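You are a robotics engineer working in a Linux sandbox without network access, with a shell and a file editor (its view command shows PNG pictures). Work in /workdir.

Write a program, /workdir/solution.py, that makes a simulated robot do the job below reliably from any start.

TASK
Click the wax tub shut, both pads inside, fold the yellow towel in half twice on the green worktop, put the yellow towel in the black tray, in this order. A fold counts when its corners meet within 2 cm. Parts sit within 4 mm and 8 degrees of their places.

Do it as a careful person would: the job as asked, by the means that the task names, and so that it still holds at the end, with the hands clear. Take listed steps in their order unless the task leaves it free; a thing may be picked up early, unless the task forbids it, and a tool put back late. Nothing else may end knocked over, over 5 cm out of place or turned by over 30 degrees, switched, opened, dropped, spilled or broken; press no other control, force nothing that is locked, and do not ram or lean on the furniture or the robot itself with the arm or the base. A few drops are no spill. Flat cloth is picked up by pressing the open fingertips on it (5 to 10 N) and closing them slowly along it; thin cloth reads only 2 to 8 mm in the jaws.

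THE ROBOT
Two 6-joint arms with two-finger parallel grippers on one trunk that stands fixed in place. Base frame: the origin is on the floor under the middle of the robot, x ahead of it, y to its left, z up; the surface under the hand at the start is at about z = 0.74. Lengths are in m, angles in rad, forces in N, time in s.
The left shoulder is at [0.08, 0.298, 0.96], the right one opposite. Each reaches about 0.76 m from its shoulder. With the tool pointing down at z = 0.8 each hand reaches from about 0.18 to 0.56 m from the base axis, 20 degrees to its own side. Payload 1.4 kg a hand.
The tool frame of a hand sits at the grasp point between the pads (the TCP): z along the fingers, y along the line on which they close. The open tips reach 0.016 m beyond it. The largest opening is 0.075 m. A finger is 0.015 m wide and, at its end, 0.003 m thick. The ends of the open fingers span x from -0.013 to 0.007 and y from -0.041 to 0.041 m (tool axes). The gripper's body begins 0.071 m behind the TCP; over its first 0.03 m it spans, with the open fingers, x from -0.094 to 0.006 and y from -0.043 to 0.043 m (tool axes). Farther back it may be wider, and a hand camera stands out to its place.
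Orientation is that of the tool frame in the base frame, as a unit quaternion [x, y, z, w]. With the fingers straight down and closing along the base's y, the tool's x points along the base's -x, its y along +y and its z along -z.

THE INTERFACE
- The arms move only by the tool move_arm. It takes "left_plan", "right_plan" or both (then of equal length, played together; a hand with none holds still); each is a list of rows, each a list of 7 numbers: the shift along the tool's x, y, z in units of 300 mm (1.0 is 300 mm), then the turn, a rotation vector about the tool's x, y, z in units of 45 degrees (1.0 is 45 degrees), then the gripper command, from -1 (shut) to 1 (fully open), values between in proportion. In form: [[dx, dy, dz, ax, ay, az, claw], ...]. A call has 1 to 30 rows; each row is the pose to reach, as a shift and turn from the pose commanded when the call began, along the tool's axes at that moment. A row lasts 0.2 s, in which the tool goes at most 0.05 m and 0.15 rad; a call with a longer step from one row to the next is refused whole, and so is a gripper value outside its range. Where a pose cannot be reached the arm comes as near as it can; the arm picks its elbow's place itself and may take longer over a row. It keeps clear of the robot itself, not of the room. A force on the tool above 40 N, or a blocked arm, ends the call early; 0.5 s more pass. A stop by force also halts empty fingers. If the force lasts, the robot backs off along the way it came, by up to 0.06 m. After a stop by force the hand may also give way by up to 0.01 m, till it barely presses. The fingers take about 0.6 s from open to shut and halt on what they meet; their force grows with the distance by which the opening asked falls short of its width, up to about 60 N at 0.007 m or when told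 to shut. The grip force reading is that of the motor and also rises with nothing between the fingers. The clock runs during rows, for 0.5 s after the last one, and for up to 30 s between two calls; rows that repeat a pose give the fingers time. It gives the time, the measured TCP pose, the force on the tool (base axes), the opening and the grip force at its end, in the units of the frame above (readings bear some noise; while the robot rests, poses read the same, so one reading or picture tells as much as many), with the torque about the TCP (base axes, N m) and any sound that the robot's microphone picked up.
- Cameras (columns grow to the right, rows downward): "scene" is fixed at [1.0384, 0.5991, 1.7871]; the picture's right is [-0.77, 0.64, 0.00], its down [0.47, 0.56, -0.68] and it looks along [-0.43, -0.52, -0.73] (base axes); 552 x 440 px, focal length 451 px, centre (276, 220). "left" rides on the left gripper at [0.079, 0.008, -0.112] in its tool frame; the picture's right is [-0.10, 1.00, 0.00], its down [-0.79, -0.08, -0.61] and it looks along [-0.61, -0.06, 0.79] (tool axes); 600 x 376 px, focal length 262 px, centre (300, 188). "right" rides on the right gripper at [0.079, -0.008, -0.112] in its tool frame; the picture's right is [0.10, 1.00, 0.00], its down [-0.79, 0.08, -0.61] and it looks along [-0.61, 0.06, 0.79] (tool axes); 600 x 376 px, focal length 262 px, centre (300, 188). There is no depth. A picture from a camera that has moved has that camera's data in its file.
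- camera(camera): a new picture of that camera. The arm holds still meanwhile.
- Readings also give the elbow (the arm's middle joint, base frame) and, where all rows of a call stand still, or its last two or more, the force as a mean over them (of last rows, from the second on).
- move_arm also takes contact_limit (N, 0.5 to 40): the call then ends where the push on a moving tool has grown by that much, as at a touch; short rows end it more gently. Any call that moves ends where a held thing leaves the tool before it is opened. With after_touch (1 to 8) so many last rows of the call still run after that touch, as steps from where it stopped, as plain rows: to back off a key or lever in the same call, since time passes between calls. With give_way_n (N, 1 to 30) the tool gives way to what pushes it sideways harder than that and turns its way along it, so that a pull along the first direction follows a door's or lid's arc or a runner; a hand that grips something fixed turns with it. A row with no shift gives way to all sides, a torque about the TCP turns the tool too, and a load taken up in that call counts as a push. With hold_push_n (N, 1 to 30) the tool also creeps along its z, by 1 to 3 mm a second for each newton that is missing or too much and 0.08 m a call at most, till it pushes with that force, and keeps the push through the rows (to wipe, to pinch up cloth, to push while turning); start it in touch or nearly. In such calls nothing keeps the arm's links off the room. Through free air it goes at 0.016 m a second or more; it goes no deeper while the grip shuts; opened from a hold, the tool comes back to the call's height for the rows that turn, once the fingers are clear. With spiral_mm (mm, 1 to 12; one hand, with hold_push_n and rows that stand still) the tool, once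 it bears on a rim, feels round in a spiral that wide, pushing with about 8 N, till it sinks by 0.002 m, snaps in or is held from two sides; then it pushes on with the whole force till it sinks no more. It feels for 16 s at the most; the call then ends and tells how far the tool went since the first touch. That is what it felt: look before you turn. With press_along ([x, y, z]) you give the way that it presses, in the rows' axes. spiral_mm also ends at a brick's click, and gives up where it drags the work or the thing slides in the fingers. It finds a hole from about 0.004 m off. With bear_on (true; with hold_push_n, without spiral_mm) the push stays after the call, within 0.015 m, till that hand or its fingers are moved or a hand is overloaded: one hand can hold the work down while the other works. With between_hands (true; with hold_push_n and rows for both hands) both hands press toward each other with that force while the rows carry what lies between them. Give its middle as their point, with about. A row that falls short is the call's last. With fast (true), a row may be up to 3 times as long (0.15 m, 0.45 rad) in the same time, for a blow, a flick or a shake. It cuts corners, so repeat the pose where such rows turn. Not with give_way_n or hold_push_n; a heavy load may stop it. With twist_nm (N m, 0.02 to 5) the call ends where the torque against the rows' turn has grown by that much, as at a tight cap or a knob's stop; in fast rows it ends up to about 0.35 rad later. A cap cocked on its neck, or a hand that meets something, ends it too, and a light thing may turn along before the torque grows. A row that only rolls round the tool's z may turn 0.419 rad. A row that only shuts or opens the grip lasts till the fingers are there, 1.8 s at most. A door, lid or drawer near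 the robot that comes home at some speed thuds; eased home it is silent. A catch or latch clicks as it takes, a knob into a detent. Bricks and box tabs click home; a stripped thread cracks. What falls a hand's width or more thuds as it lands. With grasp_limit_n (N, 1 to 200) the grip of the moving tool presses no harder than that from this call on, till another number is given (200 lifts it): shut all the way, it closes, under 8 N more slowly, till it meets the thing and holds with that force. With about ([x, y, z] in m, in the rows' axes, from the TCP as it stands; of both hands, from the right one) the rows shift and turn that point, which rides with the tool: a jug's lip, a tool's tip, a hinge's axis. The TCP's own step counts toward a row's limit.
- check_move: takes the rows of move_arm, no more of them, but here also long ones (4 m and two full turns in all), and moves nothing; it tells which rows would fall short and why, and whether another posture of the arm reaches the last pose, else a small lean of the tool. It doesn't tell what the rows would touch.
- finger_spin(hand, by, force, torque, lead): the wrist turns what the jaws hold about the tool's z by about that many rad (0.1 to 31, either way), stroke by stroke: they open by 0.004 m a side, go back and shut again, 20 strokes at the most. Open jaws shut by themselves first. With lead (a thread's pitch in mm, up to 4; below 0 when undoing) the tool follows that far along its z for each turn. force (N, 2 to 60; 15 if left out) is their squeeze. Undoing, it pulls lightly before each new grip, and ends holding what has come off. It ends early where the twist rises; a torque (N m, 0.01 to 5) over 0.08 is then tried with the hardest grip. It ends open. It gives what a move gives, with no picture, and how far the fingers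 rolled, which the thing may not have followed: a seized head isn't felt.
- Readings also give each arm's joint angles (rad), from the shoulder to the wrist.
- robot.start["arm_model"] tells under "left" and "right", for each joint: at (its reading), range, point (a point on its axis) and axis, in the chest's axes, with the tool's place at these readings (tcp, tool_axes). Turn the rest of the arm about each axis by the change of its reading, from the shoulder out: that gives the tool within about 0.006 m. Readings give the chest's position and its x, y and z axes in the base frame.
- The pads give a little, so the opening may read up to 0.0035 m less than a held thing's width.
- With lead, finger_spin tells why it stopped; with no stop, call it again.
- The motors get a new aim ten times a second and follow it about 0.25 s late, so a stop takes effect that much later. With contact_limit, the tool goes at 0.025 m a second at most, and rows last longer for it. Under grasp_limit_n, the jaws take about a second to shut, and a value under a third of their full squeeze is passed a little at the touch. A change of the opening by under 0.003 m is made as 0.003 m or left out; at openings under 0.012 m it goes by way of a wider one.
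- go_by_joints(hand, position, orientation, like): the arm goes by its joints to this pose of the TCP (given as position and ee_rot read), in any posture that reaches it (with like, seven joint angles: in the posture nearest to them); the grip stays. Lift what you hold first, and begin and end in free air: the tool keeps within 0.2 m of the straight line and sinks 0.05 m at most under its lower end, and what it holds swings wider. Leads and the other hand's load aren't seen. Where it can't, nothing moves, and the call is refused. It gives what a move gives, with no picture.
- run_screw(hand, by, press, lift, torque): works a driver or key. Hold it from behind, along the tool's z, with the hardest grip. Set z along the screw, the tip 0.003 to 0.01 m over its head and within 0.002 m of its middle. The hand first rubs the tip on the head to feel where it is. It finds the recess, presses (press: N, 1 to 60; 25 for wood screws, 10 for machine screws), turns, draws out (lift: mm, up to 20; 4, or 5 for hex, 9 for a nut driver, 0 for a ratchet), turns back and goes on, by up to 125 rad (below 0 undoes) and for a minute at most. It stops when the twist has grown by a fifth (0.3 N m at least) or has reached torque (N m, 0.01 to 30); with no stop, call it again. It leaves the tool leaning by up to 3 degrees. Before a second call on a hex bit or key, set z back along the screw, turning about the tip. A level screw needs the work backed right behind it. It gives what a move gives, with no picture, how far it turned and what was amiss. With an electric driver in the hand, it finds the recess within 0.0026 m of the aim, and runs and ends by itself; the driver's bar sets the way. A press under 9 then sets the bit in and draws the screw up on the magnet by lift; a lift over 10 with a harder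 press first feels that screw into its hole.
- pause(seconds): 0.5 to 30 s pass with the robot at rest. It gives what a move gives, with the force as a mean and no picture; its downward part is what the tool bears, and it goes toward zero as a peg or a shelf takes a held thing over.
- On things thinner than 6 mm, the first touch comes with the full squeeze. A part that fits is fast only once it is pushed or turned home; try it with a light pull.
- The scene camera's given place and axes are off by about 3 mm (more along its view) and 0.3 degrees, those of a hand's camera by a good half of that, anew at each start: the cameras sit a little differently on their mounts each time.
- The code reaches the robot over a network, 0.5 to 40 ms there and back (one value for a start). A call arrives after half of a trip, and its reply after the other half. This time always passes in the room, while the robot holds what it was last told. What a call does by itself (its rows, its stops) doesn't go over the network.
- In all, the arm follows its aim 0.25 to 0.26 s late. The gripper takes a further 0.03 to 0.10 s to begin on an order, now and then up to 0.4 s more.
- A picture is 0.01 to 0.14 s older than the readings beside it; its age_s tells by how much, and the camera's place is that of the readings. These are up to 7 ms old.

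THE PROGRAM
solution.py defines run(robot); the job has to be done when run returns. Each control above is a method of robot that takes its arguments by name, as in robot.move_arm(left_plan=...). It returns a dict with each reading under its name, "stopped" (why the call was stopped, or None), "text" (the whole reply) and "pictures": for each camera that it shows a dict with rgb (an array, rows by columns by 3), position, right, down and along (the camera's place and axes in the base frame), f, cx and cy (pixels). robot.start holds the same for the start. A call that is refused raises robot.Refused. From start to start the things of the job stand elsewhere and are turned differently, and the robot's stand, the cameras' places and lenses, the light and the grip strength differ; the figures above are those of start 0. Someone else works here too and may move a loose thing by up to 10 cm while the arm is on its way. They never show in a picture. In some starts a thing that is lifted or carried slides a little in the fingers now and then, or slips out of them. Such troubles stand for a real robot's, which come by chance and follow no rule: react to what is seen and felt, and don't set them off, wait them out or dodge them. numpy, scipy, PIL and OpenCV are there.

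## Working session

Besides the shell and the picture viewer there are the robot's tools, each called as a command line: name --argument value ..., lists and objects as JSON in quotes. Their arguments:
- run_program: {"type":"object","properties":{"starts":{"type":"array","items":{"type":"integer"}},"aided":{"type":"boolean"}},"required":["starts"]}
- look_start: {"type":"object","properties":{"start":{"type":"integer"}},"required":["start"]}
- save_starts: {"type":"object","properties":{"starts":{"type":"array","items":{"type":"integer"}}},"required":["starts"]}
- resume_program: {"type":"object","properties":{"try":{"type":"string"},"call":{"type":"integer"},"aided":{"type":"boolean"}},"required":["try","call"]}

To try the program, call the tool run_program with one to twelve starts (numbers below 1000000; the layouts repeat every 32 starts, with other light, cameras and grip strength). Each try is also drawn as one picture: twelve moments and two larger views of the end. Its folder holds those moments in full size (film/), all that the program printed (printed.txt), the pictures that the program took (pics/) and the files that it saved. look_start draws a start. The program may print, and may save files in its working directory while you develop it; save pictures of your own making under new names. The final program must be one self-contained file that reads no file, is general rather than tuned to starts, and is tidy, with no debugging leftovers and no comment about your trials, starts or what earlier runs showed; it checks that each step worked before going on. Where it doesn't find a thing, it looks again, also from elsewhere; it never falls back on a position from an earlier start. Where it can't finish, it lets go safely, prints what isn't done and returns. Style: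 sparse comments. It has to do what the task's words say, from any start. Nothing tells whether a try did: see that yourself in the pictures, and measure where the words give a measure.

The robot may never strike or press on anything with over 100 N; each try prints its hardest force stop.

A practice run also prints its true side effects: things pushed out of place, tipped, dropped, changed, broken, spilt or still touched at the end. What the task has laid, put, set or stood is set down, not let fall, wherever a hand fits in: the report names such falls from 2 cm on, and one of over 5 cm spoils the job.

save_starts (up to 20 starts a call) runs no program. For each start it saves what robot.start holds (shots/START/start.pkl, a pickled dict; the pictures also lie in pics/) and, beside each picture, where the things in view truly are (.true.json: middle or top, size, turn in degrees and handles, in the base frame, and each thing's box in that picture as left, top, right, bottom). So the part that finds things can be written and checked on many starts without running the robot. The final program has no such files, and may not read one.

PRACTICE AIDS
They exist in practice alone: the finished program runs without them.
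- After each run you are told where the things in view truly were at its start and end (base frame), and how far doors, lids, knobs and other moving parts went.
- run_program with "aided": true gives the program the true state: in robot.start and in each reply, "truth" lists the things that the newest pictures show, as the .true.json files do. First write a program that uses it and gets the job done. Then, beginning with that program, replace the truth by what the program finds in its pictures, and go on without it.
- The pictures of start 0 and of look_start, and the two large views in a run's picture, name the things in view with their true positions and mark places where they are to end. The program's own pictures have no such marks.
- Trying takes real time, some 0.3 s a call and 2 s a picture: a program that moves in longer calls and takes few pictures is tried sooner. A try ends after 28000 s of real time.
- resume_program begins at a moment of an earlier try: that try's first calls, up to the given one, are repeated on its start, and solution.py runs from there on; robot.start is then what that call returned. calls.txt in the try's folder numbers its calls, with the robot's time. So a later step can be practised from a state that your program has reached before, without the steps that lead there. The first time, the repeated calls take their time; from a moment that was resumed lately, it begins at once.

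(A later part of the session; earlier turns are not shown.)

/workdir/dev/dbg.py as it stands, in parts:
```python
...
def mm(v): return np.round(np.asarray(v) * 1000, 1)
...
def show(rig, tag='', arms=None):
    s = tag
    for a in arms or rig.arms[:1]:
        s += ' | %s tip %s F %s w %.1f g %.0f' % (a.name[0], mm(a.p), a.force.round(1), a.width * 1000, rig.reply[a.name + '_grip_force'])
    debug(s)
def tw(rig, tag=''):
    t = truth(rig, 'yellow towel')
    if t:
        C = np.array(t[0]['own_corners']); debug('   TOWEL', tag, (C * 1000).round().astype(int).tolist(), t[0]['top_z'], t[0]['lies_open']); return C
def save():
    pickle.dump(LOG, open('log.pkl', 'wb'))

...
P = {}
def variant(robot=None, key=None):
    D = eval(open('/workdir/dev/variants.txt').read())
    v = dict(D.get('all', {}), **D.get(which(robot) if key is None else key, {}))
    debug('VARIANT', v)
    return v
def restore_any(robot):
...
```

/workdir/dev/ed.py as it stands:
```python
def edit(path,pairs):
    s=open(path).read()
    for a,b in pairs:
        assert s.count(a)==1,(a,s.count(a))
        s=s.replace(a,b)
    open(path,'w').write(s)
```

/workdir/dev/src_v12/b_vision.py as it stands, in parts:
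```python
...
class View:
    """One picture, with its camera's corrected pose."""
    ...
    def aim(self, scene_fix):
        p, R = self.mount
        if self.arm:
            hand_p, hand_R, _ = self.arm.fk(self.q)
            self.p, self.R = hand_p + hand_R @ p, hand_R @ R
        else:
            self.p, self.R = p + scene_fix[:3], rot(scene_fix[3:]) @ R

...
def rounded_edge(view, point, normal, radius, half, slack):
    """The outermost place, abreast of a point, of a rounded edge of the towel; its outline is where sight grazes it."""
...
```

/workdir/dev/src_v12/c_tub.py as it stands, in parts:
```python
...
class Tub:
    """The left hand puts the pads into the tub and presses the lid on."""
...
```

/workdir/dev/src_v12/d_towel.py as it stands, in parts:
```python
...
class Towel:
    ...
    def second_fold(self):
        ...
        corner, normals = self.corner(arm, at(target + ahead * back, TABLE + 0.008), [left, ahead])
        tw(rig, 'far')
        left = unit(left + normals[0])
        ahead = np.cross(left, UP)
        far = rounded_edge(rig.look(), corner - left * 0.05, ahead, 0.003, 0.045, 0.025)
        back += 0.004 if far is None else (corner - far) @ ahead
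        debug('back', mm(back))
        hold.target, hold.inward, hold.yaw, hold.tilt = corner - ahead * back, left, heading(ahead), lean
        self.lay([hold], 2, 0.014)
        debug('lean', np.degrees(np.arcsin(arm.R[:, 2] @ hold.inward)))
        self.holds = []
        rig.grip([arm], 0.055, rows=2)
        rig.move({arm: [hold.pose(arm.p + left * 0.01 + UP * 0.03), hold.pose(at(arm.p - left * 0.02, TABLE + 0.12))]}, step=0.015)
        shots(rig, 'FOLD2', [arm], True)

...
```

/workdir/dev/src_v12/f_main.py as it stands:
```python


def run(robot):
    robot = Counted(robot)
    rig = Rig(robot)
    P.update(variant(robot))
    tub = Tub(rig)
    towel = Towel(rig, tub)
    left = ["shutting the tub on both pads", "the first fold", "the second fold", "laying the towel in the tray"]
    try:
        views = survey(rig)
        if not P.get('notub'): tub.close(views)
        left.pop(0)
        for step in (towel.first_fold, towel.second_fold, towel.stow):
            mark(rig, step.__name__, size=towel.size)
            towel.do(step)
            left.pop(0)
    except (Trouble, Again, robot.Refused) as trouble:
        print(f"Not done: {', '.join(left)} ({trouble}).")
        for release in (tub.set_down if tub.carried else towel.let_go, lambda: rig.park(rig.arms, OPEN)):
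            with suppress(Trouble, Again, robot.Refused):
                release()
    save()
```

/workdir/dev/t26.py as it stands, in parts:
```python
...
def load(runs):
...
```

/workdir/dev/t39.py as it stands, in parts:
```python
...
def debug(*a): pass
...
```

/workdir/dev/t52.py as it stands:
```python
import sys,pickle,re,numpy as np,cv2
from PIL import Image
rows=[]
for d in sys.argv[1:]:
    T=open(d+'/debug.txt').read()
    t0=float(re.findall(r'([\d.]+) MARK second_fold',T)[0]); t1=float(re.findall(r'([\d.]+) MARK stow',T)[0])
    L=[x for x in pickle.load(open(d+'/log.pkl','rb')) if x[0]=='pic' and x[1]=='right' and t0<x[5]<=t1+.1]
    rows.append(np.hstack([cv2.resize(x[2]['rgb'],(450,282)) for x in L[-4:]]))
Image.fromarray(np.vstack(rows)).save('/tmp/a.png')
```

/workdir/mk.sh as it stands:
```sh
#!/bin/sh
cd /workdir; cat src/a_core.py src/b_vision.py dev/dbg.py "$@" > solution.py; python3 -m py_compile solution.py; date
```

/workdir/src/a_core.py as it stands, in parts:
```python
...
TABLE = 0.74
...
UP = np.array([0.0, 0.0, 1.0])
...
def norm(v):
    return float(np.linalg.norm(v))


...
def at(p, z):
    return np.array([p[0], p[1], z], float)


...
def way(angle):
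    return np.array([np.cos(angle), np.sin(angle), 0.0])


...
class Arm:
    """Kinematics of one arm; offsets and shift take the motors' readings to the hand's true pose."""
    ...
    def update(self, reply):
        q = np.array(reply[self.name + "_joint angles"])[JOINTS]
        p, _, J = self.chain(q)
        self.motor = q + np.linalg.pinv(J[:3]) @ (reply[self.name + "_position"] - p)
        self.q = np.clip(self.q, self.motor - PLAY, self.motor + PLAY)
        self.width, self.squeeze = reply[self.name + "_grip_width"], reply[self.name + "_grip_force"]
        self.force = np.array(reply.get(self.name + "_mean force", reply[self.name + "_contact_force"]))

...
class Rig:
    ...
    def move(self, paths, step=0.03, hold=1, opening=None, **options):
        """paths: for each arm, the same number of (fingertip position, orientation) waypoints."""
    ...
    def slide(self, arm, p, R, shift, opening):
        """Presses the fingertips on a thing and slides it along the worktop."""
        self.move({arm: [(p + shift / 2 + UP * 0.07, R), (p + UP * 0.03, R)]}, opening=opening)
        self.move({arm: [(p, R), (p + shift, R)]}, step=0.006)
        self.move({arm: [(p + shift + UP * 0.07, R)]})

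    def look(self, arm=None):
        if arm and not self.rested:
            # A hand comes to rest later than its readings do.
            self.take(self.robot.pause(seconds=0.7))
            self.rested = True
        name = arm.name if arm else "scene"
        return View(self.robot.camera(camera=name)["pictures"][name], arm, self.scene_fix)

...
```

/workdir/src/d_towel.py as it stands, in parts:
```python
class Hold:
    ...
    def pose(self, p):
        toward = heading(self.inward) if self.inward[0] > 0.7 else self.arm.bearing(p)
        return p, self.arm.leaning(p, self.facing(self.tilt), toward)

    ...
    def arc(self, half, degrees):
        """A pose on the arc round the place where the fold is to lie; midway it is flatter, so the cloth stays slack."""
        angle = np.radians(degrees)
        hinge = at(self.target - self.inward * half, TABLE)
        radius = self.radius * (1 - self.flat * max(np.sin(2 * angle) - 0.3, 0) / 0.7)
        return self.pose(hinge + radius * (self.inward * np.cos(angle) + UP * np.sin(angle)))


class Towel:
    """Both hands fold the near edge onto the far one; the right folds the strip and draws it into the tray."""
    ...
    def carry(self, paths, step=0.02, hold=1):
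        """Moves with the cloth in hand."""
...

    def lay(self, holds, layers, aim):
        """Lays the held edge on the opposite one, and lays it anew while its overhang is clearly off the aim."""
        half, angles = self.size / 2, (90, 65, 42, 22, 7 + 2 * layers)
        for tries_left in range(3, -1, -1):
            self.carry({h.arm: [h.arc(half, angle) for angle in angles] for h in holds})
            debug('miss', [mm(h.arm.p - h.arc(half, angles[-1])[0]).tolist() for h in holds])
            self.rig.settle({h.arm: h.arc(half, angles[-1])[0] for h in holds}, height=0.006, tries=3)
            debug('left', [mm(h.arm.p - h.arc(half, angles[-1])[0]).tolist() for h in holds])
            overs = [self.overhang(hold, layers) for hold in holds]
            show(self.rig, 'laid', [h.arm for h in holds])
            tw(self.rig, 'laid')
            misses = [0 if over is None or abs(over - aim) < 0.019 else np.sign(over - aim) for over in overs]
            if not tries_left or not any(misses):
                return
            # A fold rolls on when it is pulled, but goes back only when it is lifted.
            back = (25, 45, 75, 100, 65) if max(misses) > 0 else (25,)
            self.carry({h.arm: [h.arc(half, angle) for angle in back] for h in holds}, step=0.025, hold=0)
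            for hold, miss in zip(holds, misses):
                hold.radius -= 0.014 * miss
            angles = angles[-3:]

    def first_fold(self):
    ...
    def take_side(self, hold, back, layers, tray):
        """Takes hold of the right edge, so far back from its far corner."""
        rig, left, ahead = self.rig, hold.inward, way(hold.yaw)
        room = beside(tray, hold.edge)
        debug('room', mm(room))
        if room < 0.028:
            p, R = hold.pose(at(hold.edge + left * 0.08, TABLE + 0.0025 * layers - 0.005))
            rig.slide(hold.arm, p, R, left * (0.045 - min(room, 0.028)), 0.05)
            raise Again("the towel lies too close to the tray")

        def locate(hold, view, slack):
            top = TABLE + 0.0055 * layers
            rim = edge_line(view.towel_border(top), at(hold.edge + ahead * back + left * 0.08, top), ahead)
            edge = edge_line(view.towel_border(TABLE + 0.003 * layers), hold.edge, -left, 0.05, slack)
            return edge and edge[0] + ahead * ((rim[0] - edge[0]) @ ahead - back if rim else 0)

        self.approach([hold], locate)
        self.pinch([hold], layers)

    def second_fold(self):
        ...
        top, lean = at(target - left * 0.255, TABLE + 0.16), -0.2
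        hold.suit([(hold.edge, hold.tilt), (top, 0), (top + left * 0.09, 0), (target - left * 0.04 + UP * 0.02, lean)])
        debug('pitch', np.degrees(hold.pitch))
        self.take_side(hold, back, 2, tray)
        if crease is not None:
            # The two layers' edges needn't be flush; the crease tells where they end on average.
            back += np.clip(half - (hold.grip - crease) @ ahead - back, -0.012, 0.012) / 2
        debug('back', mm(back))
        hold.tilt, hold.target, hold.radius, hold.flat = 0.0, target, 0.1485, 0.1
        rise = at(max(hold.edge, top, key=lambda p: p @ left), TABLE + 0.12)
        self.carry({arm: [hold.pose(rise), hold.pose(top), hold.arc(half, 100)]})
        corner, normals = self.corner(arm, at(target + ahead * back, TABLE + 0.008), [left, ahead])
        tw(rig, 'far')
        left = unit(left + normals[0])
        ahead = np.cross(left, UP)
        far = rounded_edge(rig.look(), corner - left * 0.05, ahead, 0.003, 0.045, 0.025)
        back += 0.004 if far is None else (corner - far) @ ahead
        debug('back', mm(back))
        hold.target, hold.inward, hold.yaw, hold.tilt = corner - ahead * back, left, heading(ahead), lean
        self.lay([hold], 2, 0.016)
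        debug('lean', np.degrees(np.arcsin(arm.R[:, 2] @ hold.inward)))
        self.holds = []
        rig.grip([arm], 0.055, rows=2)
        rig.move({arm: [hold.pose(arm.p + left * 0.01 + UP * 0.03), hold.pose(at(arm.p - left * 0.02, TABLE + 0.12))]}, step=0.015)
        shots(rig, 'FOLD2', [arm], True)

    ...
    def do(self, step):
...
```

View /workdir/runs/159_start595/film.png

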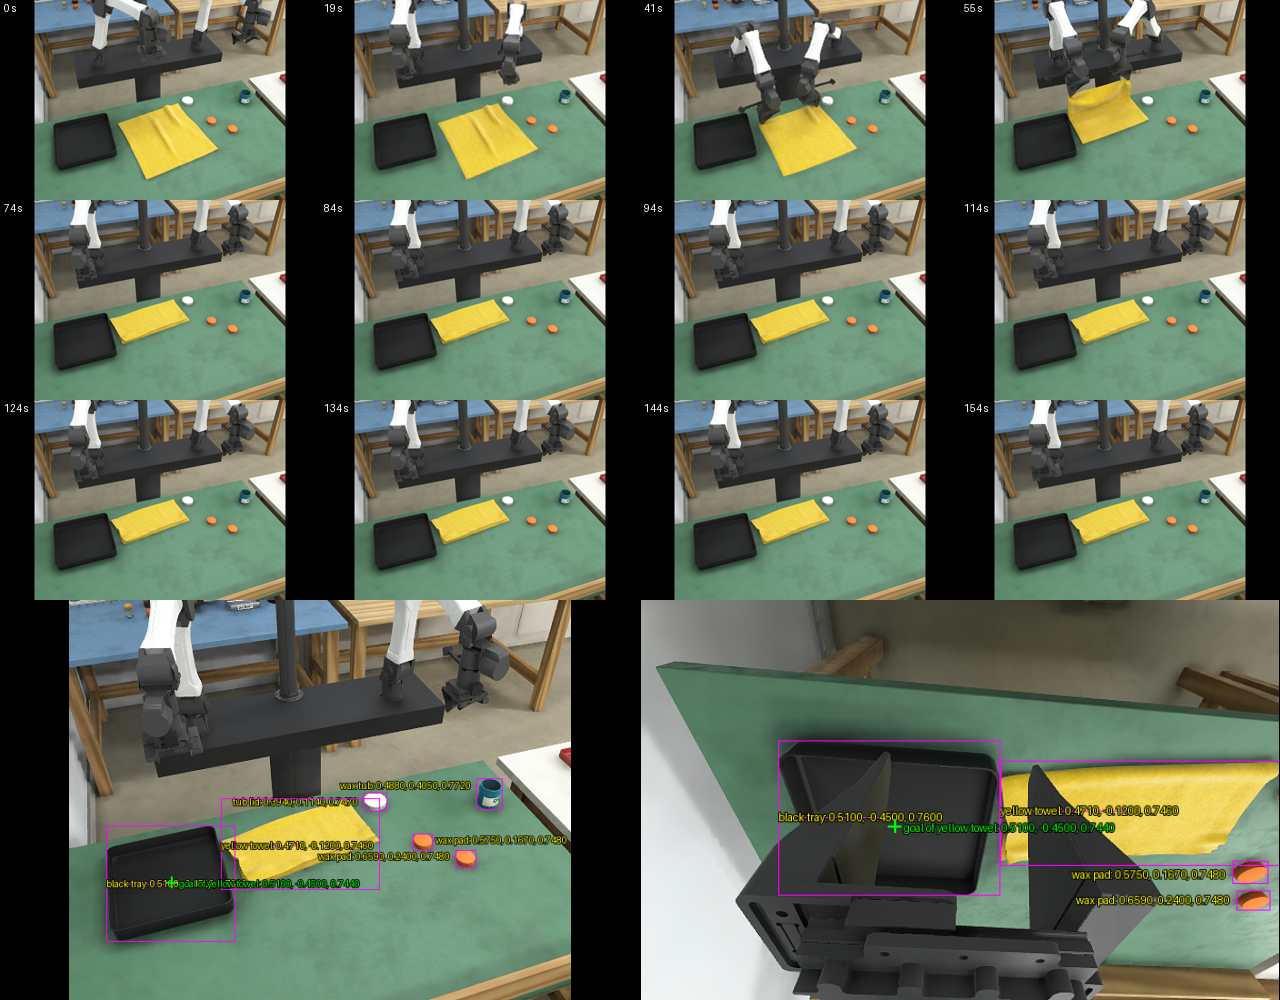

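```bash
cd /workdir && for s in 598 600; do sed -n '/MARK second_fold/,/MARK stow/p' runs/159_start$s/debug.txt | cut -c1-170; done; python3 dev/t52.py runs/159_start598 runs/159_start600 runs/159_start597
```

```text
  68.1 MARK second_fold 59
  72.1 find [[303.9, 183.6], [359.7, -169.1], [543.5, -140.9], [480.0, 211.5]] [-1.9  6.5 -0.9 -1.2]
  72.1    TOWEL  [[472, 209, 749], [533, -126, 752], [536, -143, 745], [474, 210, 743]] 0.755 0.51
  72.1 pitch 12.000000000000002
  72.1 room 64.8
  76.4 approach right [ 462.  -154.7  748. ] [ 450.4 -159.5  748. ]
  78.8 approach right [ 450.4 -159.5  748. ] [ 450.6 -159.2  748. ]
  86.1 pressed | r tip [ 442.8 -143.5  743.3] F [ 0.9  0.4 10.8] w 47.5 g 0
  96.0 shut | r tip [ 441.5 -134.1  745.3] F [-0.8 -0.7  3.8] w 4.6 g 57
  96.9 pressed | r tip [ 441.1 -134.3  744. ] F [0.9 1.4 9.3] w 11.9 g 2
 101.1 UNDONE | r tip [ 442.6 -128.4  842.9] F [-0.6 -0.9 -1.2] w 48.2 g 0
 102.3    TOWEL UNDONE [[473, 202, 749], [526, -139, 751], [525, -151, 745], [476, 202, 743]] 0.762 0.5
 102.3 AGAIN the jaws hold too few layers
 105.0 find [[305.4, 176.4], [366.8, -175.7], [534.4, -149.9], [481.9, 204.4]] [-1.6 -9.9 -0.8 -0.8]
 105.0    TOWEL  [[473, 202, 749], [526, -139, 751], [525, -151, 745], [476, 202, 743]] 0.762 0.5
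 105.0 pitch 8.0
 105.0 room 56.4
 109.4 approach right [ 452.7 -163.   748. ] [ 447.1 -162.2  748. ]
 111.8 approach right [ 447.1 -162.2  748. ] [ 447.  -161.2  748. ]
 117.8 pressed | r tip [ 439.7 -146.   743. ] F [ 2.8  1.3 12.1] w 47.9 g 0
 137.0 shut | r tip [ 439.2 -141.5  745.3] F [ 0.2 -0.8  4.1] w 7.6 g 15
 138.3 lift | r tip [ 439.3 -140.7  778. ] F [ 0.6  0.3 -1.8] w 6.3 g 8
 139.5    TOWEL lift [[475, 199, 749], [527, -136, 789], [528, -142, 784], [477, 199, 743]] 0.799 0.48
 139.5 back 88.7
 142.7 corner scene right [510.6  71.1 748. ]
 142.7    TOWEL far [[503, 67, 749], [542, -169, 899], [539, -191, 894], [505, 68, 743]] 0.902 0.35
 142.7 back 93.9
 146.5 miss [[-3.1, -2.7, -4.0]]
 150.4 left [[-0.2, 0.0, -4.3]]
 151.7 overhang right [1, 'h'] radius 148.5
 151.7 laid | r tip [425.3  18.1 763.8] F [-0.5 -0.6  0.6] w 6.3 g 8
 151.7    TOWEL laid [[505, 68, 749], [498, 57, 761], [504, 48, 764], [507, 68, 743]] 0.784 0.26
 151.7 lean -9.486484387955775
 155.4 FOLD2 | r tip [429.5   2.1 856.9] F [-1.4 -0.5 -0.5] w 55.4 g 0
 156.6    TOWEL FOLD2 [[505, 68, 749], [501, 58, 755], [507, 49, 761], [507, 68, 743]] 0.774 0.26
 156.6 MARK stow 116
  55.1 MARK second_fold 54
  59.2 find [[304.2, 134.6], [350.6, -234.5], [531.4, -198.9], [483.3, 158.0]] [14.1  5.4  2.2  1.7]
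  59.2    TOWEL  [[478, 151, 757], [528, -195, 753], [529, -204, 744], [480, 150, 744]] 0.76 0.52
  59.2 pitch 4.0
  59.2 room 61.5
  63.3 approach right [ 449.7 -209.5  748. ] [ 445.2 -214.5  748. ]
  65.7 approach right [ 445.2 -214.5  748. ] [ 445.9 -213.6  748. ]
  71.9 pressed | r tip [ 439.4 -197.4  740.8] F [ 2.1  0.2 11.1] w 48.1 g 0
  76.6 shut | r tip [ 435.  -186.3  746.5] F [-1.9  0.3  3.8] w 7.0 g 50
  77.9 lift | r tip [ 434.4 -185.5  778.9] F [ 0.4 -0.1 -0.6] w 6.9 g 49
  79.2    TOWEL lift [[481, 137, 757], [513, -206, 790], [508, -213, 778], [482, 137, 744]] 0.802 0.47
  79.2 back 85.4
  82.4 corner scene right [513.1   2.5 748. ]
  82.4    TOWEL far [[511, -8, 757], [526, -238, 904], [521, -247, 892], [512, -8, 744]] 0.908 0.33
  82.4 back 88.0
  86.1 miss [[-1.3, 1.6, -0.3]]
  89.5 left [[-0.7, 0.1, -0.4]]
  90.7 overhang right [27, 'h'] radius 148.5
  90.7 laid | r tip [430.5 -44.6 767.6] F [-1.3 -1.1 -0.1] w 6.7 g 48
  90.7    TOWEL laid [[513, -7, 750], [509, -43, 799], [507, -64, 786], [512, -8, 744]] 0.8 0.24
  90.7 lean -11.013562667256982
  94.5 FOLD2 | r tip [433.8 -64.6 857.8] F [-0.7  0.4 -1.6] w 54.7 g 0
  95.7    TOWEL FOLD2 [[513, -7, 748], [508, 10, 750], [509, 1, 759], [512, -8, 743]] 0.773 0.27
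  95.7 MARK stow 88
```

View /tmp/a.png

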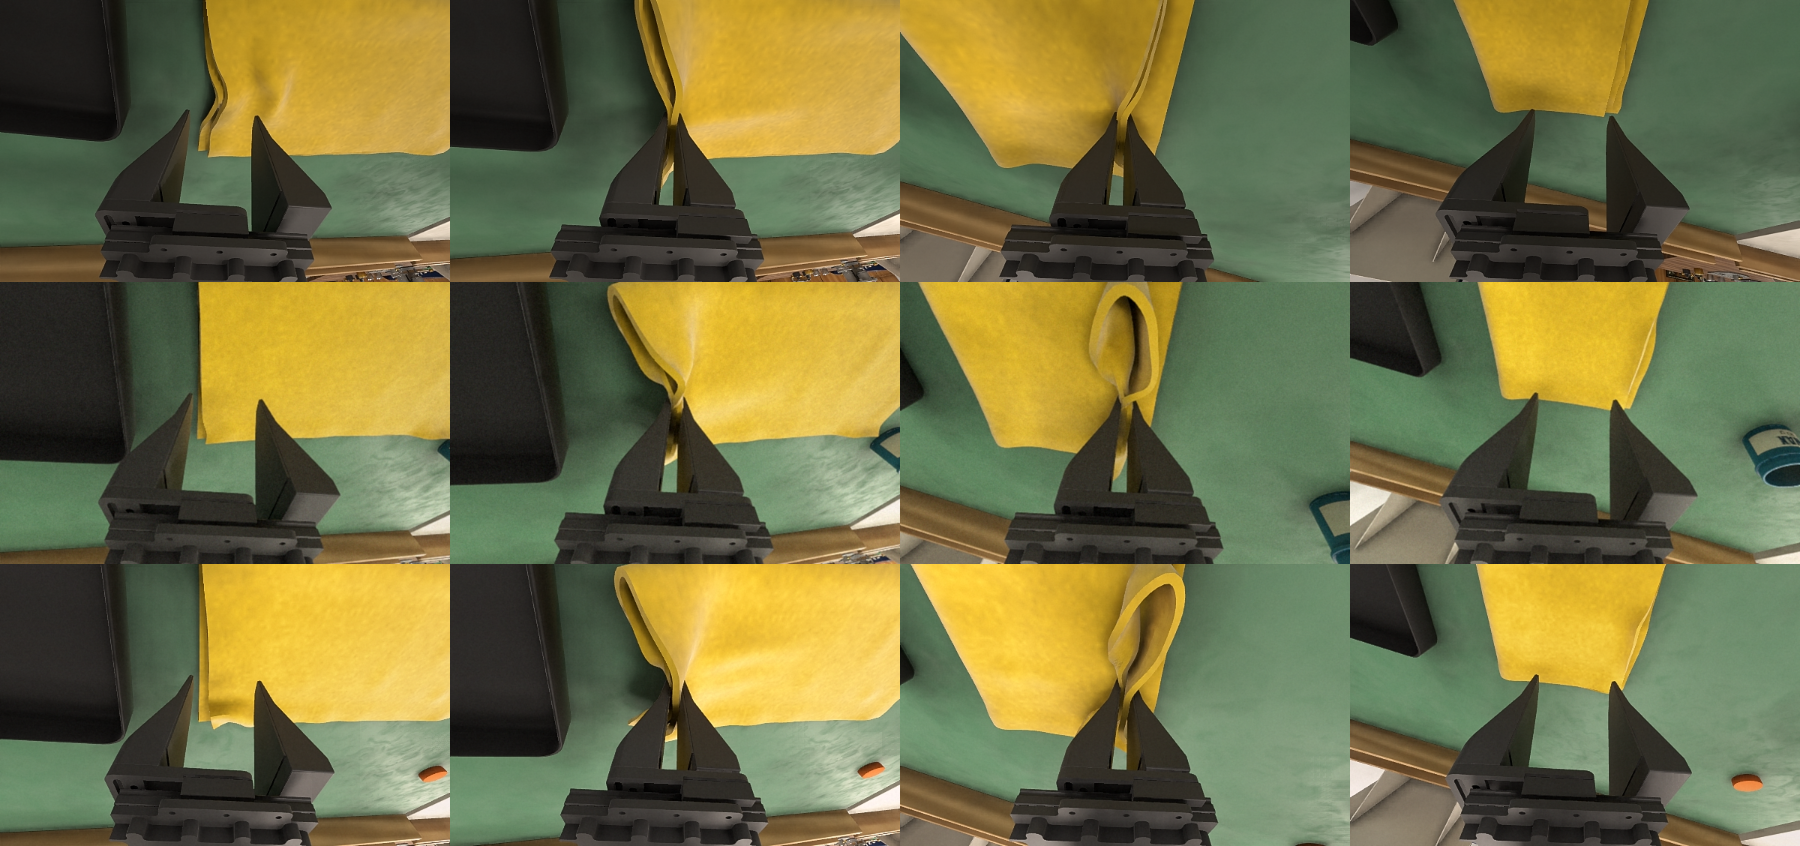

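```bash
cd /workdir && cat > dev/t54.py <<'E'
import sys,glob,re,pickle,numpy as np
sys.path.insert(0,'/workdir'); import solution as S
np.set_printoptions(precision=2,suppress=True,linewidth=250)
out=[]
for d in sorted(sum([glob.glob('/workdir/runs/%s_*'%a) for a in sys.argv[1].split(',')],[])):
    try: T=open(d+'/debug.txt').read()
    except: continue
    if 'MARK stow' not in T or 'MARK second_fold' not in T: continue
    s=T[T.index('MARK second_fold'):T.index('MARK stow')]
    if len(re.findall('overhang',s))!=1: continue
    G=lambda tag:[np.array(eval(x),float) for x in re.findall(r'TOWEL %s (\[\[.*\]\])'%tag,s)]
    st=pickle.load(open(d+'/state_second_fold.pkl','rb')); size=st['state']['size']
    arm=S.Arm.__new__(S.Arm); arm.__dict__.update(st['arms'][1])
    tfar=float(re.findall(r'([\d.]+) corner \w+ right',s)[-1]); tl=float(re.findall(r'([\d.]+) laid',s)[-1]); t0=float(re.findall(r'([\d.]+) MARK second_fold',T)[0])
    LOG=pickle.load(open(d+'/log.pkl','rb'))
    for x in LOG:
        if x[0]=='move' and t0<x[1]['clock']<=tfar+.06: arm.update(x[1])
    hand=arm.p*1000
    F1,F2,Fa,La=G('')[-1],G('FOLD2')[-1],G('far')[-1],G('laid')[-1]
    l=F1[3,:2]-F1[2,:2]; l/=np.linalg.norm(l); M=np.array([[l[1],-l[0],0],[l[0],l[1],0],[0,0,1]])
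    def tips(tag):
        l=re.findall(r' %s \| (.*)'%tag,s)[-1]
        return np.array(re.findall(r'tip \[(.*?)\]',l)[0].split(),float),float(re.findall(r'w ([\d.]+)',l)[0])
    pr,sh,li,la=tips('pressed'),tips('shut'),tips('lift'),tips('laid')
    far=np.array(re.findall(r'corner \w+ right \[(.*?)\]',s)[-1].split(),float)
    edge=np.array(re.findall(r'approach right \[.*?\] \[(.*?)\]',s)[-1].split(),float)
    o=re.findall(r"overhang right \[(-?\d+), '(\w)'\]",s)[0]
    pic=[x for x in LOG if x[0]=='pic' and x[1]=='right' and abs(x[5]-tl)<.06]
    f=dict(over=float(o[0]),gap=(M@(far-hand))[1]-1500*size,Tgap=(M@(Fa[3]-hand))[1]-1500*size,size=size*1000,w=li[1],lay=(M@(la[0]-far))[1],Tlay=(M@(la[0]-La[3]))[1],laz=la[0][2],
           shy=(M@(sh[0]-pr[0]))[1],pry=(M@(pr[0]-edge))[1],pitch=float(re.findall(r'pitch ([\d.]+)',s)[-1]),Tfar=(M@(far-Fa[3]))[1],TBy=(M@(F1[1]-F1[2]))[1],TAy=(M@(F1[0]-F1[3]))[1],hz=hand[2],drag=(M@(F1[3]-Fa[3]))[1],
           y=((M@(F2[1]-F2[3]))[1]+(M@(F2[2]-F2[3]))[1])/2)
    out.append(dict(d=d[14:],f=f,pic=pic[-1] if pic else None,M=M,F2=F2,La=La,far=far,hand=la[0],size=size))
pickle.dump(out,open('/tmp/fold2.pkl','wb'))
E
python3 dev/t54.py $(seq -s, 125 159); cat > dev/t55.py <<'E'
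import pickle,numpy as np
np.set_printoptions(precision=2,suppress=True,linewidth=250)
D=[x for x in pickle.load(open('/tmp/fold2.pkl','rb')) if x['d'][:3] not in('138','139')]
K=[k for k in D[0]['f'] if k!='y']; X=np.array([[x['f'][k] for k in K] for x in D]); Y=np.array([x['f']['y'] for x in D]); print(len(D),Y.mean(),Y.std())
for j,k in enumerate(K): print(k.ljust(7),'%7.1f %5.1f %5.2f'%(X[:,j].mean(),X[:,j].std(),np.corrcoef(X[:,j],Y)[0,1]))
def loo(u):
    A=np.c_[X[:,u],np.ones(len(X))]; H=A@np.linalg.pinv(A); return np.sqrt(np.mean(((Y-H@Y)/(1-np.diag(H)))**2))
for truth in (0,1):
    use=[]
    for _ in range(6):
        j=min((j for j in range(len(K)) if j not in use and (truth or K[j][0]!='T') and K[j]!='drag'),key=lambda j:loo(use+[j])); use.append(j)
        print([K[u] for u in use],round(loo(use),2),np.linalg.lstsq(np.c_[X[:,use],np.ones(len(X))],Y,rcond=None)[0][:-1])
print(K)
for i in np.argsort(Y):
    if abs(Y[i]-Y.mean())>7: print(D[i]['d'],round(Y[i],1),X[i].round(1))
E
python3 dev/t55.py
```

```text
117 0.9385061580227119 4.534288130554878
over       14.8   6.0  0.23
gap      -328.5   7.4  0.05
Tgap     -332.1   6.9 -0.17
size      358.4   1.6 -0.11
w           6.7   0.7 -0.16
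lay       -37.0   2.6  0.30
Tlay      -33.6   4.0  0.60
laz       766.3   1.5  0.21
shy         8.0   2.0  0.22
pry        17.0   1.5 -0.13
pitch       6.7   6.8  0.03
Tfar        3.6   2.7  0.57
TBy        12.6   3.0 -0.00
TAy         0.7   2.2  0.35
hz        880.7   1.8  0.23
drag      153.7  20.2 -0.04
['lay'] 4.4 [0.53]
['lay', 'shy'] 4.37 [0.48 0.42]
['lay', 'shy', 'hz'] 4.37 [0.43 0.35 0.29]
['lay', 'shy', 'hz', 'pitch'] 4.37 [ 0.49  0.37  0.36 -0.09]
['lay', 'shy', 'hz', 'pitch', 'gap'] 4.38 [ 0.51  0.43  0.38 -0.1   0.09]
['lay', 'shy', 'hz', 'pitch', 'gap', 'over'] 4.4 [ 0.47  0.37  0.44 -0.14  0.09  0.16]
['Tlay'] 3.69 [0.69]
['Tlay', 'lay'] 3.61 [ 0.92 -0.5 ]
['Tlay', 'lay', 'laz'] 3.55 [ 0.94 -0.61  0.53]
['Tlay', 'lay', 'laz', 'pitch'] 3.51 [ 0.98 -0.55  0.54 -0.11]
['Tlay', 'lay', 'laz', 'pitch', 'hz'] 3.47 [ 0.97 -0.58  0.5  -0.13  0.33]
['Tlay', 'lay', 'laz', 'pitch', 'hz', 'pry'] 3.47 [ 0.99 -0.59  0.49 -0.12  0.37  0.24]
['over', 'gap', 'Tgap', 'size', 'w', 'lay', 'Tlay', 'laz', 'shy', 'pry', 'pitch', 'Tfar', 'TBy', 'TAy', 'hz', 'drag']
159_start598 -13.9 [   1.  -311.7 -314.   359.     6.3  -40.8  -38.2  763.8    4.5   16.1    8.     2.3   11.7    0.4  880.7  136.7]
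154_start577 -10.1 [  16.  -318.5 -319.8  358.3    9.3  -41.1  -40.8  765.1    7.7   16.7   12.     1.3   15.    -0.8  878.6  143. ]
156_start577 -8.1 [  16.  -321.3 -321.8  358.4    6.2  -37.2  -36.7  765.3    7.6   16.8   12.     0.5   17.3   -0.2  880.2  139.2]
157_start577 -8.1 [  19.  -316.1 -317.5  358.4    6.2  -39.   -38.6  766.6    9.    16.4   12.     1.4   19.4   -0.3  881.   140.1]
154_start572 -7.5 [  13.  -351.4 -350.2  360.8    6.1  -34.5  -36.7  767.2    8.    16.9    0.    -1.2   13.7   -0.6  879.1  187.8]
154_start573 -6.6 [  17.  -333.8 -338.3  360.1    6.2  -37.6  -32.9  765.7    9.4   15.8   16.     4.5   12.7    0.4  881.8  177.4]
126_start445 -6.2 [  16.  -337.6 -333.8  358.5    7.5  -37.4  -41.2  766.     8.3   16.    16.    -3.9    9.3   -0.6  881.6  160.8]
156_start568 10.0 [   9.  -332.6 -339.5  363.4    5.9  -38.2  -31.3  765.5    7.    16.8    0.     6.9   17.8    4.1  882.1  156.7]
136_start1046 10.8 [  13.  -314.8 -325.3  356.9    6.2  -38.5  -28.   764.2    7.4   16.2    8.    10.5   14.6    7.3  880.1  147.2]
126_start474 11.9 [  11.  -326.7 -331.7  357.5    6.3  -30.7  -25.6  775.6    7.3   16.9   20.     5.     9.8    4.5  883.   147.6]
159_start600 13.9 [  27.  -327.3 -337.6  357.9    6.9  -35.3  -25.1  767.6   11.6   16.9    4.    10.3    9.1    1.3  884.1  160.9]
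158_start584 19.6 [  37.  -330.6 -337.6  357.2    7.3  -39.4  -32.4  766.5   10.9   17.9    0.     7.     9.1   -1.6  879.8  111.3]
```

```bash
cd /workdir && cat > dev/t56.py <<'E'
import sys,pickle,numpy as np
sys.path.insert(0,'/workdir'); import solution as S
np.set_printoptions(precision=2,suppress=True,linewidth=250)
D=[x for x in pickle.load(open('/tmp/fold2.pkl','rb')) if x['d'][:3] not in('138','139') and x['pic']]
R=[]
for x in D:
    v=S.View(x['pic'][2]); v.p,v.R=x['pic'][3]['p'],x['pic'][3]['R']
    ahead,left=x['M'][0],x['M'][1]; hand=x['hand']/1000; far=x['far']/1000
    base=S.at(hand+left*((far-hand)@left),S.CLOTH)
    f=dict(x['f'])
    for name,a,h in (('e40',0.04,0.07),('e0',0.0,0.03),('e60',0.06,0.025),('en',-0.05,0.03)):
        e=S.rounded_edge(v,base+ahead*a,left,0.005,h,0.02); f[name]=np.nan if e is None else (hand-e)@left*1000
        e=S.rounded_edge(v,base+ahead*a-left*x['size']/2,-left,0.017,h,0.04); f['f'+name]=np.nan if e is None else (hand-e)@left*1000
    x['f']=f
pickle.dump([dict(d=x['d'],f=x['f']) for x in D],open('/tmp/fold2b.pkl','wb'))
E
python3 dev/t56.py; sed -e 's/fold2.pkl/fold2b.pkl/' -e 's/print(len(D)/print(np.isnan(X).sum(0)); X=np.where(np.isnan(X),np.nanmean(X,0),X); print(len(D)/' dev/t55.py > dev/t57.py; python3 dev/t57.py | tail -42
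```

```text
laz       766.3   1.5  0.21
shy         8.0   2.0  0.22
pry        17.0   1.5 -0.13
pitch       6.7   6.8  0.03
Tfar        3.6   2.7  0.57
TBy        12.6   3.0 -0.00
TAy         0.7   2.2  0.35
hz        880.7   1.8  0.23
drag      153.7  20.2 -0.04
e40       -34.8   3.1  0.46
fe40      137.3   3.6  0.19
e0        -33.5   3.5  0.40
fe0       138.9   4.2  0.19
e60       -35.4   2.1  0.34
fe60      136.6   3.5  0.16
en        -32.3   4.3  0.34
fen       141.0   4.1  0.16
['e40'] 4.11 [0.67]
['e40', 'laz'] 4.07 [0.66 0.56]
['e40', 'laz', 'hz'] 4.06 [0.62 0.51 0.26]
['e40', 'laz', 'hz', 'pry'] 4.07 [ 0.62  0.51  0.23 -0.13]
['e40', 'laz', 'hz', 'pry', 'e0'] 4.09 [ 0.93  0.47  0.25 -0.07 -0.29]
['e40', 'laz', 'hz', 'pry', 'e0', 'en'] 4.1 [ 2.73  0.36  0.29 -0.01 -3.56  1.52]
['Tlay'] 3.69 [0.69]
['Tlay', 'en'] 3.57 [0.64 0.25]
['Tlay', 'en', 'lay'] 3.51 [ 0.85  0.23 -0.44]
['Tlay', 'en', 'lay', 'laz'] 3.44 [ 0.87  0.24 -0.55  0.56]
['Tlay', 'en', 'lay', 'laz', 'gap'] 3.39 [ 0.95  0.29 -0.68  0.55 -0.11]
['Tlay', 'en', 'lay', 'laz', 'gap', 'pitch'] 3.38 [ 0.98  0.27 -0.63  0.55 -0.11 -0.09]
['over', 'gap', 'Tgap', 'size', 'w', 'lay', 'Tlay', 'laz', 'shy', 'pry', 'pitch', 'Tfar', 'TBy', 'TAy', 'hz', 'drag', 'e40', 'fe40', 'e0', 'fe0', 'e60', 'fe60', 'en', 'fen']
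159_start598 -13.9 [   1.  -311.7 -314.   359.     6.3  -40.8  -38.2  763.8    4.5   16.1    8.     2.3   11.7    0.4  880.7  136.7  -33.5  146.4  -30.4  149.4  -34.1  145.4  -26.3  141. ]
154_start577 -10.1 [  16.  -318.5 -319.8  358.3    9.3  -41.1  -40.8  765.1    7.7   16.7   12.     1.3   15.    -0.8  878.6  143.   -40.2  131.   -38.6  132.3  -40.7  129.8  -37.5  133.8]
156_start577 -8.1 [  16.  -321.3 -321.8  358.4    6.2  -37.2  -36.7  765.3    7.6   16.8   12.     0.5   17.3   -0.2  880.2  139.2  -36.8  134.5  -35.2  137.4  -37.4  131.3  -34.3  139.7]
157_start577 -8.1 [  19.  -316.1 -317.5  358.4    6.2  -39.   -38.6  766.6    9.    16.4   12.     1.4   19.4   -0.3  881.   140.1  -37.5  132.3  -35.6  134.2  -38.3  130.6  -34.   136.3]
154_start572 -7.5 [  13.  -351.4 -350.2  360.8    6.1  -34.5  -36.7  767.2    8.    16.9    0.    -1.2   13.7   -0.6  879.1  187.8  -39.5  134.2  -40.8  134.4  -35.4  134.8  -41.8  134.7]
154_start573 -6.6 [  17.  -333.8 -338.3  360.1    6.2  -37.6  -32.9  765.7    9.4   15.8   16.     4.5   12.7    0.4  881.8  177.4  -37.9  133.7  -38.1  134.6  -37.6  136.6  -38.2  136.5]
126_start445 -6.2 [  16.  -337.6 -333.8  358.5    7.5  -37.4  -41.2  766.     8.3   16.    16.    -3.9    9.3   -0.6  881.6  160.8  -40.5  131.   -39.4  131.4  -41.2  131.4  -38.3  134.1]
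156_start568 10.0 [   9.  -332.6 -339.5  363.4    5.9  -38.2  -31.3  765.5    7.    16.8    0.     6.9   17.8    4.1  882.1  156.7  -40.7  136.1  -41.   136.   -38.2  136.2  -41.1  134.8]
136_start1046 10.8 [  13.  -314.8 -325.3  356.9    6.2  -38.5  -28.   764.2    7.4   16.2    8.    10.5   14.6    7.3  880.1  147.2  -33.2  139.1  -32.9  140.3  -35.4  138.3  -32.1  140.2]
126_start474 11.9 [  11.  -326.7 -331.7  357.5    6.3  -30.7  -25.6  775.6    7.3   16.9   20.     5.     9.8    4.5  883.   147.6  -32.7  140.4  -33.6  141.6  -31.4  139.5  -34.1  141.6]
159_start600 13.9 [  27.  -327.3 -337.6  357.9    6.9  -35.3  -25.1  767.6   11.6   16.9    4.    10.3    9.1    1.3  884.1  160.9  -25.6  139.7  -24.6  139.8  -35.4  139.7  -23.7  141. ]
158_start584 19.6 [  37.  -330.6 -337.6  357.2    7.3  -39.4  -32.4  766.5   10.9   17.9    0.     7.     9.1   -1.6  879.8  111.3  -33.   127.2  -31.4  129.   -35.4  126.2  -29.8  130.4]
```

```bash
cd /workdir && grep -l "too close" runs/*/debug.txt | tr '\n' ' '; echo; for f in $(grep -l "too close" runs/*/debug.txt); do echo $f $(grep -E "room|MARK" $f | awk '{printf "%s ", $3}'); done; echo; for f in runs/1[2-5]*/debug.txt; do grep -q "notub" $f || (grep -q "shifts" $f && echo $(grep "shifts" $f | head -1 | sed 's/.*shifts//') $(grep " room " $f | head -1| awk '{print $3}')); done | sort -k1,1 | awk '{print $NF, $0}' | sort -n | head -8; cat src/f_near.py
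```

```text
runs/035_start7/debug.txt runs/035_start8/debug.txt runs/081_start166/debug.txt runs/082_start204/debug.txt runs/091_start204/debug.txt runs/159_start595/debug.txt 
runs/035_start7/debug.txt first_fold second_fold 49.0 49.7 stow 103.4
runs/035_start8/debug.txt first_fold second_fold 50.1 stow 107.9 108.3
runs/081_start166/debug.txt 58.2 41.2 33.5 23.3
runs/082_start204/debug.txt 71.4 57.0 40.9 21.8
runs/091_start204/debug.txt 71.4 58.2 38.5 28.0
runs/159_start595/debug.txt first_fold second_fold 24.1 25.1 24.6 25.5 26.1 26.1 26.5 27.0

44.2 [ 12.6 280.5] 44.2
44.4 [ 12. 270.2] 44.4
45.0 [22.7] 45.0
49.3 [ 8.7 297.4] 49.3
50.5 [13.9] 50.5
52.4 [ 15.3 138.5] 52.4
52.8 [11.9] 52.8
53.6 [ 0.6 264.5] 53.6

def state(rig, tag):
    rig.look(rig.left); T = list(rig.truth); rig.look(); T += list(rig.truth)
    seen = sorted({(t['name'][-3:], *np.round(np.array(t['centre']) * 1000).astype(int).tolist(), t['tilt']) for t in T if t['name'] in ('wax tub', 'tub lid', 'wax pad')})
    debug('STATE', tag, seen)
def run(robot):
    robot = Counted(robot); rig = Rig(robot); k = which(robot); rng = np.random.default_rng(k)
    tub = Tub(rig); arm = rig.left
    try:
        views = survey(rig)
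        for view in views:
            if view.arm is not rig.right: tub.note(view, KINDS[::-1])
        edge = worktop_edge(views[0]); corners = towel_corners(views[0])
        for kind, foot in [x for x in tub.things if x[0] != 'tub']:
            try:
                centre = tub.nearest('tub', arm.p)
                tub.pick(kind, foot, Tub.TILTS)
                for _ in range(60):
                    place = at(centre, TABLE) + way(rng.uniform(0, 6.28)) * (rng.uniform(0.06, 0.085) + 0.007 * (kind == 'lid'))
                    if place[0] < edge + 0.04 or place[1] < corners[:, 1].max() + 0.04 or any(norm((place - f)[:2]) < 0.058 for _, f in tub.things): continue
                    best = tub.posture(place, [tub.tilt])
                    if best and not tub.travel(place + UP * 0.03, best[2]):
                        low = place - UP * (best[2] @ tub.carried[1])[2]
                        rig.move({arm: [(low - UP * 0.002, best[2])]}, step=0.006)
                        tub.things.append((kind, place)); tub.let_go(); break
                else: tub.set_down()
            except Again as e:
                debug('SETUP', e); tub.set_down()
        rig.park([arm]); state(rig, 'arranged')
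        tub = Tub(rig)
        tub.close([rig.look(), rig.look(arm)])
    except (Trouble, Again) as e: print(e)
    state(rig, 'end')
```

```bash
cd /workdir && cat src/f_stow.py; grep -n "slide(" src/*.py; python3 - <<'E'
exec(open('dev/ed.py').read())
edit('src/d_towel.py',[("""            p, R = hold.pose(at(hold.edge + left * 0.08, TABLE + 0.0025 * layers - 0.005))
            rig.slide(hold.arm, p, R, left * (0.045 - min(room, 0.028)), 0.05)
""","""            # Pressed beyond its middle, the towel is drawn along without rucking up.
            p, R = hold.pose(at(hold.edge + left * self.size * 1.2 / layers, TABLE + 0.0025 * layers))
            rig.slide(hold.arm, p, R, left * (0.062 - room), 0.05)
"""),
("""    def lay(self, holds, layers, aim):
        \"\"\"Lays the held edge on the opposite one, and lays it anew while its overhang is clearly off the aim.\"\"\"
        half, angles = self.size / 2, (90, 65, 42, 22, 7 + 2 * layers)
        for tries_left in range(3, -1, -1):
""","""    def lay(self, holds, layers, aim):
        \"\"\"Lays the held edge on the opposite one, and lays it anew while its overhang is clearly off the aim.\"\"\"
        half, angles = self.size / 2, (42, 22, 7 + 2 * layers)
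        self.carry({h.arm: [h.arc(half, angle) for angle in (90, 65, 42)] for h in holds})
        for hold in holds:
            far = rounded_edge(self.rig.look(hold.arm), hold.target + way(hold.yaw) * 0.04, hold.inward, 0.0025 * layers, 0.07, 0.02)
            debug('refine', hold.arm.name, layers, far is not None and mm((far - hold.target) @ hold.inward))
            tw(self.rig, 'refine')
            if far is not None:
                hold.target = hold.target + hold.inward * 0.7 * ((far - hold.target) @ hold.inward + 0.001 * layers)
        for tries_left in range(2, -1, -1):
"""),
("""            misses = [0 if over is None or abs(over - aim) < 0.019 else np.sign(over - aim) for over in overs]
""","""            misses = [0 if over is None or abs(over - aim) < 0.012 else over - aim for over in overs]
"""),
("""                hold.radius -= 0.014 * miss
            angles = angles[-3:]
""","""                hold.radius -= np.clip(0.6 * miss, -0.015, 0.015)
"""),
("0.1485, 0.1","0.147, 0.1"),("self.lay([hold], 2, 0.016)","self.lay([hold], 2, 0.014)"),
])
edit('src/a_core.py',[("""        self.move({arm: [(p, R), (p + shift, R)]}, step=0.006)
        self.move({arm: [(p + shift + UP * 0.07, R)]})
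""","""        self.move({arm: [(p - UP * 0.012, R), (p + shift - UP * 0.012, R)]}, step=0.006)
        show(self, 'slid', [arm])
        self.move({arm: [(arm.p + UP * 0.07, R)]})
""")])
open('src/f_second.py','w').write('''

def run(robot):
    rig, path = restore_any(robot)
    P.update(variant(key='r'))
    towel = Towel(rig, Tub(rig))
    towel.size = pickle.load(open(path, 'rb'))['state']['size']
    try:
        for step in (towel.second_fold, towel.stow):
            debug('MARK', step.__name__)
            towel.do(step)
    except Trouble as e: print(e)
    save()
''')
E
./mk.sh src/c_tub.py src/d_towel.py src/e_survey.py src/f_second.py
```

```text
def run(robot):
    rig, path = restore_any(robot)
    P.update(variant(key=0))
    towel = Towel(rig)
    towel.size = pickle.load(open(path, 'rb'))['state']['size']
    debug([l for l in open(path.replace('state_stow.pkl', 'debug.txt')) if 'TOWEL FOLD2' in l][-1].strip())
    debug('MARK stow')
    towel.do(towel.stow)
src/a_core.py:322:    def slide(self, arm, p, R, shift, opening):
src/d_towel.py:247:            rig.slide(hold.arm, p, R, left * (0.045 - min(room, 0.028)), 0.05)
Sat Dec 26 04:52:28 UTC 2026
```

resume_program --try "159_start595" --call 56 --aided true

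```text
start 595: the program ran to its end; ended at 171 s after 80 calls; force stops 0; side effects: none; picture: runs/160_start595/film.png
truly, at the start (base frame, m): wax tub middle [0.488, 0.405, 0.772], turned 141.0 degrees; wax pad middle [0.659, 0.24, 0.748], turned 0.0 degrees; wax pad middle [0.575, 0.167, 0.748], turned 83.0 degrees; tub lid middle [0.394, 0.114, 0.747], turned 21.0 degrees; yellow towel middle [0.594, -0.083, 0.744], its own corners [[0.394, 0.059, 0.744], [0.442, -0.28, 0.743], [0.796, -0.234, 0.745], [0.744, 0.118, 0.744]], 98% lying open; green worktop top [0.652, -0.1, 0.74], turned -90.0 degrees; black tray top [0.51, -0.45, 0.744], turned -90.0 degrees; red tray middle [0.41, 0.81, 0.753], turned -90.0 degrees
truly, at the end (base frame, m): wax tub middle [0.488, 0.405, 0.772], turned 141.0 degrees; wax pad middle [0.659, 0.24, 0.748], turned 0.0 degrees; wax pad middle [0.575, 0.167, 0.748], turned 83.0 degrees; tub lid middle [0.394, 0.114, 0.747], turned 21.0 degrees; yellow towel middle [0.513, -0.455, 0.756], its own corners [[0.578, -0.358, 0.752], [0.585, -0.353, 0.755], [0.591, -0.367, 0.763], [0.587, -0.358, 0.747]], 26% lying open; green worktop top [0.652, -0.1, 0.74], turned -90.0 degrees; black tray top [0.51, -0.45, 0.744], turned -90.0 degrees; black tray middle [0.51, -0.45, 0.76], turned -90.0 degrees
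```

```bash
cd /workdir && cut -c1-190 runs/160_*/debug.txt | head -50
```

```text
  69.9 RESTORED /workdir/runs/159_start595/state_second_fold.pkl
  69.9 VARIANT {'notub': 1}
  69.9 MARK second_fold
  74.0 find [[355.7, 42.7], [403.3, -312.7], [584.2, -287.0], [535.8, 67.7]] [-0.6  3.1 -1.1  2.3]
  74.0    TOWEL  [[519, 64, 749], [576, -275, 759], [579, -286, 745], [535, 68, 744]] 0.759 0.51
  74.0 pitch 8.0
  74.0 room 24.2
  81.5 slid | r tip [473.8 -64.8 748.1] F [-4.7 -5.8  8.6] w 49.9 g 1
  83.1 AGAIN the towel lies too close to the tray
  86.3 find [[354.8, 52.7], [405.5, -291.6], [582.3, -270.3], [535.7, 87.7]] [-11.1  -1.5   1.8   4.7]
  86.3    TOWEL  [[519, 83, 749], [574, -257, 758], [578, -269, 745], [534, 87, 744]] 0.758 0.5
  86.3 pitch 8.0
  86.3 room 40.8
  90.2 approach right [ 500.3 -281.6  748. ] [ 493.  -279.3  748. ]
  92.7 approach right [ 493.  -279.3  748. ] [ 492.7 -280.2  748. ]
  98.4 pressed | r tip [ 486.6 -263.5  744.6] F [1.2 0.3 9.8] w 49.7 g 0
 104.8 shut | r tip [ 484.6 -256.7  748.1] F [-1.7  0.3  5.3] w 7.4 g 58
 106.2 lift | r tip [ 484.6 -254.8  776.8] F [-0.2 -0.5 -1.5] w 6.7 g 58
 107.4    TOWEL lift [[524, 72, 749], [567, -268, 781], [562, -280, 765], [539, 74, 744]] 0.804 0.48
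 107.4 back 88.8
 110.6 corner scene right [565.8 -49.1 748. ]
 110.6    TOWEL far [[549, -52, 749], [581, -283, 889], [574, -299, 871], [564, -49, 744]] 0.907 0.33
 110.6 back 92.5
 114.4 refine right 2 -1.0
 114.4    TOWEL refine [[549, -52, 749], [567, -138, 842], [564, -162, 828], [564, -49, 744]] 0.847 0.26
 116.4 miss [[-3.5, -1.8, -3.3]]
 120.0 left [[1.1, 0.7, -4.0]]
 121.2 overhang right [8, 'h'] radius 147.0
 121.2 laid | r tip [481.4 -98.6 763. ] F [2.3 1.4 0.4] w 6.5 g 58
 121.2    TOWEL laid [[553, -51, 749], [558, -75, 793], [553, -120, 791], [569, -48, 744]] 0.794 0.25
 121.2 lean -10.615693931491899
 125.0 FOLD2 | r tip [ 485.2 -117.4  857.1] F [-1.2  0.9 -2. ] w 55.4 g 0
 126.2    TOWEL FOLD2 [[553, -51, 749], [560, -47, 748], [565, -58, 761], [569, -48, 743]] 0.772 0.26
 126.2 MARK stow
 129.0 find [[388.5, -77.1], [412.2, -251.2], [604.2, -226.1], [576.8, -42.8]] [-3.8 14.1  5.8 11.9]
 129.0    TOWEL  [[553, -51, 749], [560, -47, 748], [565, -58, 761], [569, -48, 743]] 0.772 0.26
 129.0 PROBE 0.028 0.068 0.22
 129.0 room 79.7
 133.2 approach right [ 480.5 -242.6  756. ] [ 473.1 -241.   756. ]
 135.6 approach right [ 473.1 -241.   756. ] [ 473.4 -241.7  756. ]
 139.6 pressed | r tip [ 466.  -213.1  749.2] F [ 0.4  0.3 10.5] w 74.3 g 0
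 145.4 shut | r tip [ 464.1 -204.4  751.6] F [-1.1  0.4  6.5] w 12.4 g 54
 146.7 lift | r tip [ 462.4 -204.6  776.5] F [-1.2  0.3 -1.7] w 12.2 g 53
 148.0    TOWEL lift [[546, -65, 749], [553, -61, 748], [558, -71, 761], [561, -62, 743]] 0.813 0.21
 154.0 over | r tip [ 485.7 -458.7  807.5] F [-6.2  2.  -1.1] w 12.2 g 52
 155.2    TOWEL over [[584, -344, 753], [590, -339, 755], [596, -353, 763], [592, -345, 747]] 0.844 0.19
 156.9 mid | r tip [ 484.9 -494.7  772.4] F [-5.5  4.3  0. ] w 12.2 g 52
 158.1    TOWEL mid [[578, -358, 752], [584, -353, 755], [590, -367, 763], [587, -358, 747]] 0.809 0.22
 158.1 trailing 91.2
 167.2 STOWED | r tip [ 484.4 -493.8  879.3] F [-0.6  0.9 -1.9] w 40.3 g 0
```

```bash
cd /workdir && ./mk.sh src/c_tub.py src/d_towel.py src/e_survey.py src/f_main.py; cat > dev/t58.py <<'E'
import sys,glob,re,numpy as np
for d in sorted(sum([glob.glob('/workdir/runs/%s_*'%a) for a in sys.argv[1].split(',')],[])):
    T=open(d+'/debug.txt').read()
    if 'MARK stow' not in T: print(d,'incomplete'); continue
    s=T[T.index('MARK second_fold'):T.index('MARK stow')]
    far=np.array(re.findall(r'corner \w+ right \[(.*?)\]',s)[-1].split(),float); Fa=np.array(eval(re.findall(r'TOWEL far (\[\[.*\]\])',s)[-1]))
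    print(d[14:],'refine',[x[2] for x in re.findall(r'refine (\w+) (\d) (\S+)',T)],'Tfar %.0f'%(far[1]-Fa[3,1]),'over',re.findall(r'overhang \w+ \[(-?\d+)',T),'w',re.findall(r'lift \| r .* w ([\d.]+)',T),re.findall('AGAIN (.*)',T))
E
```

```text
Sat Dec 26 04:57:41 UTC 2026
```

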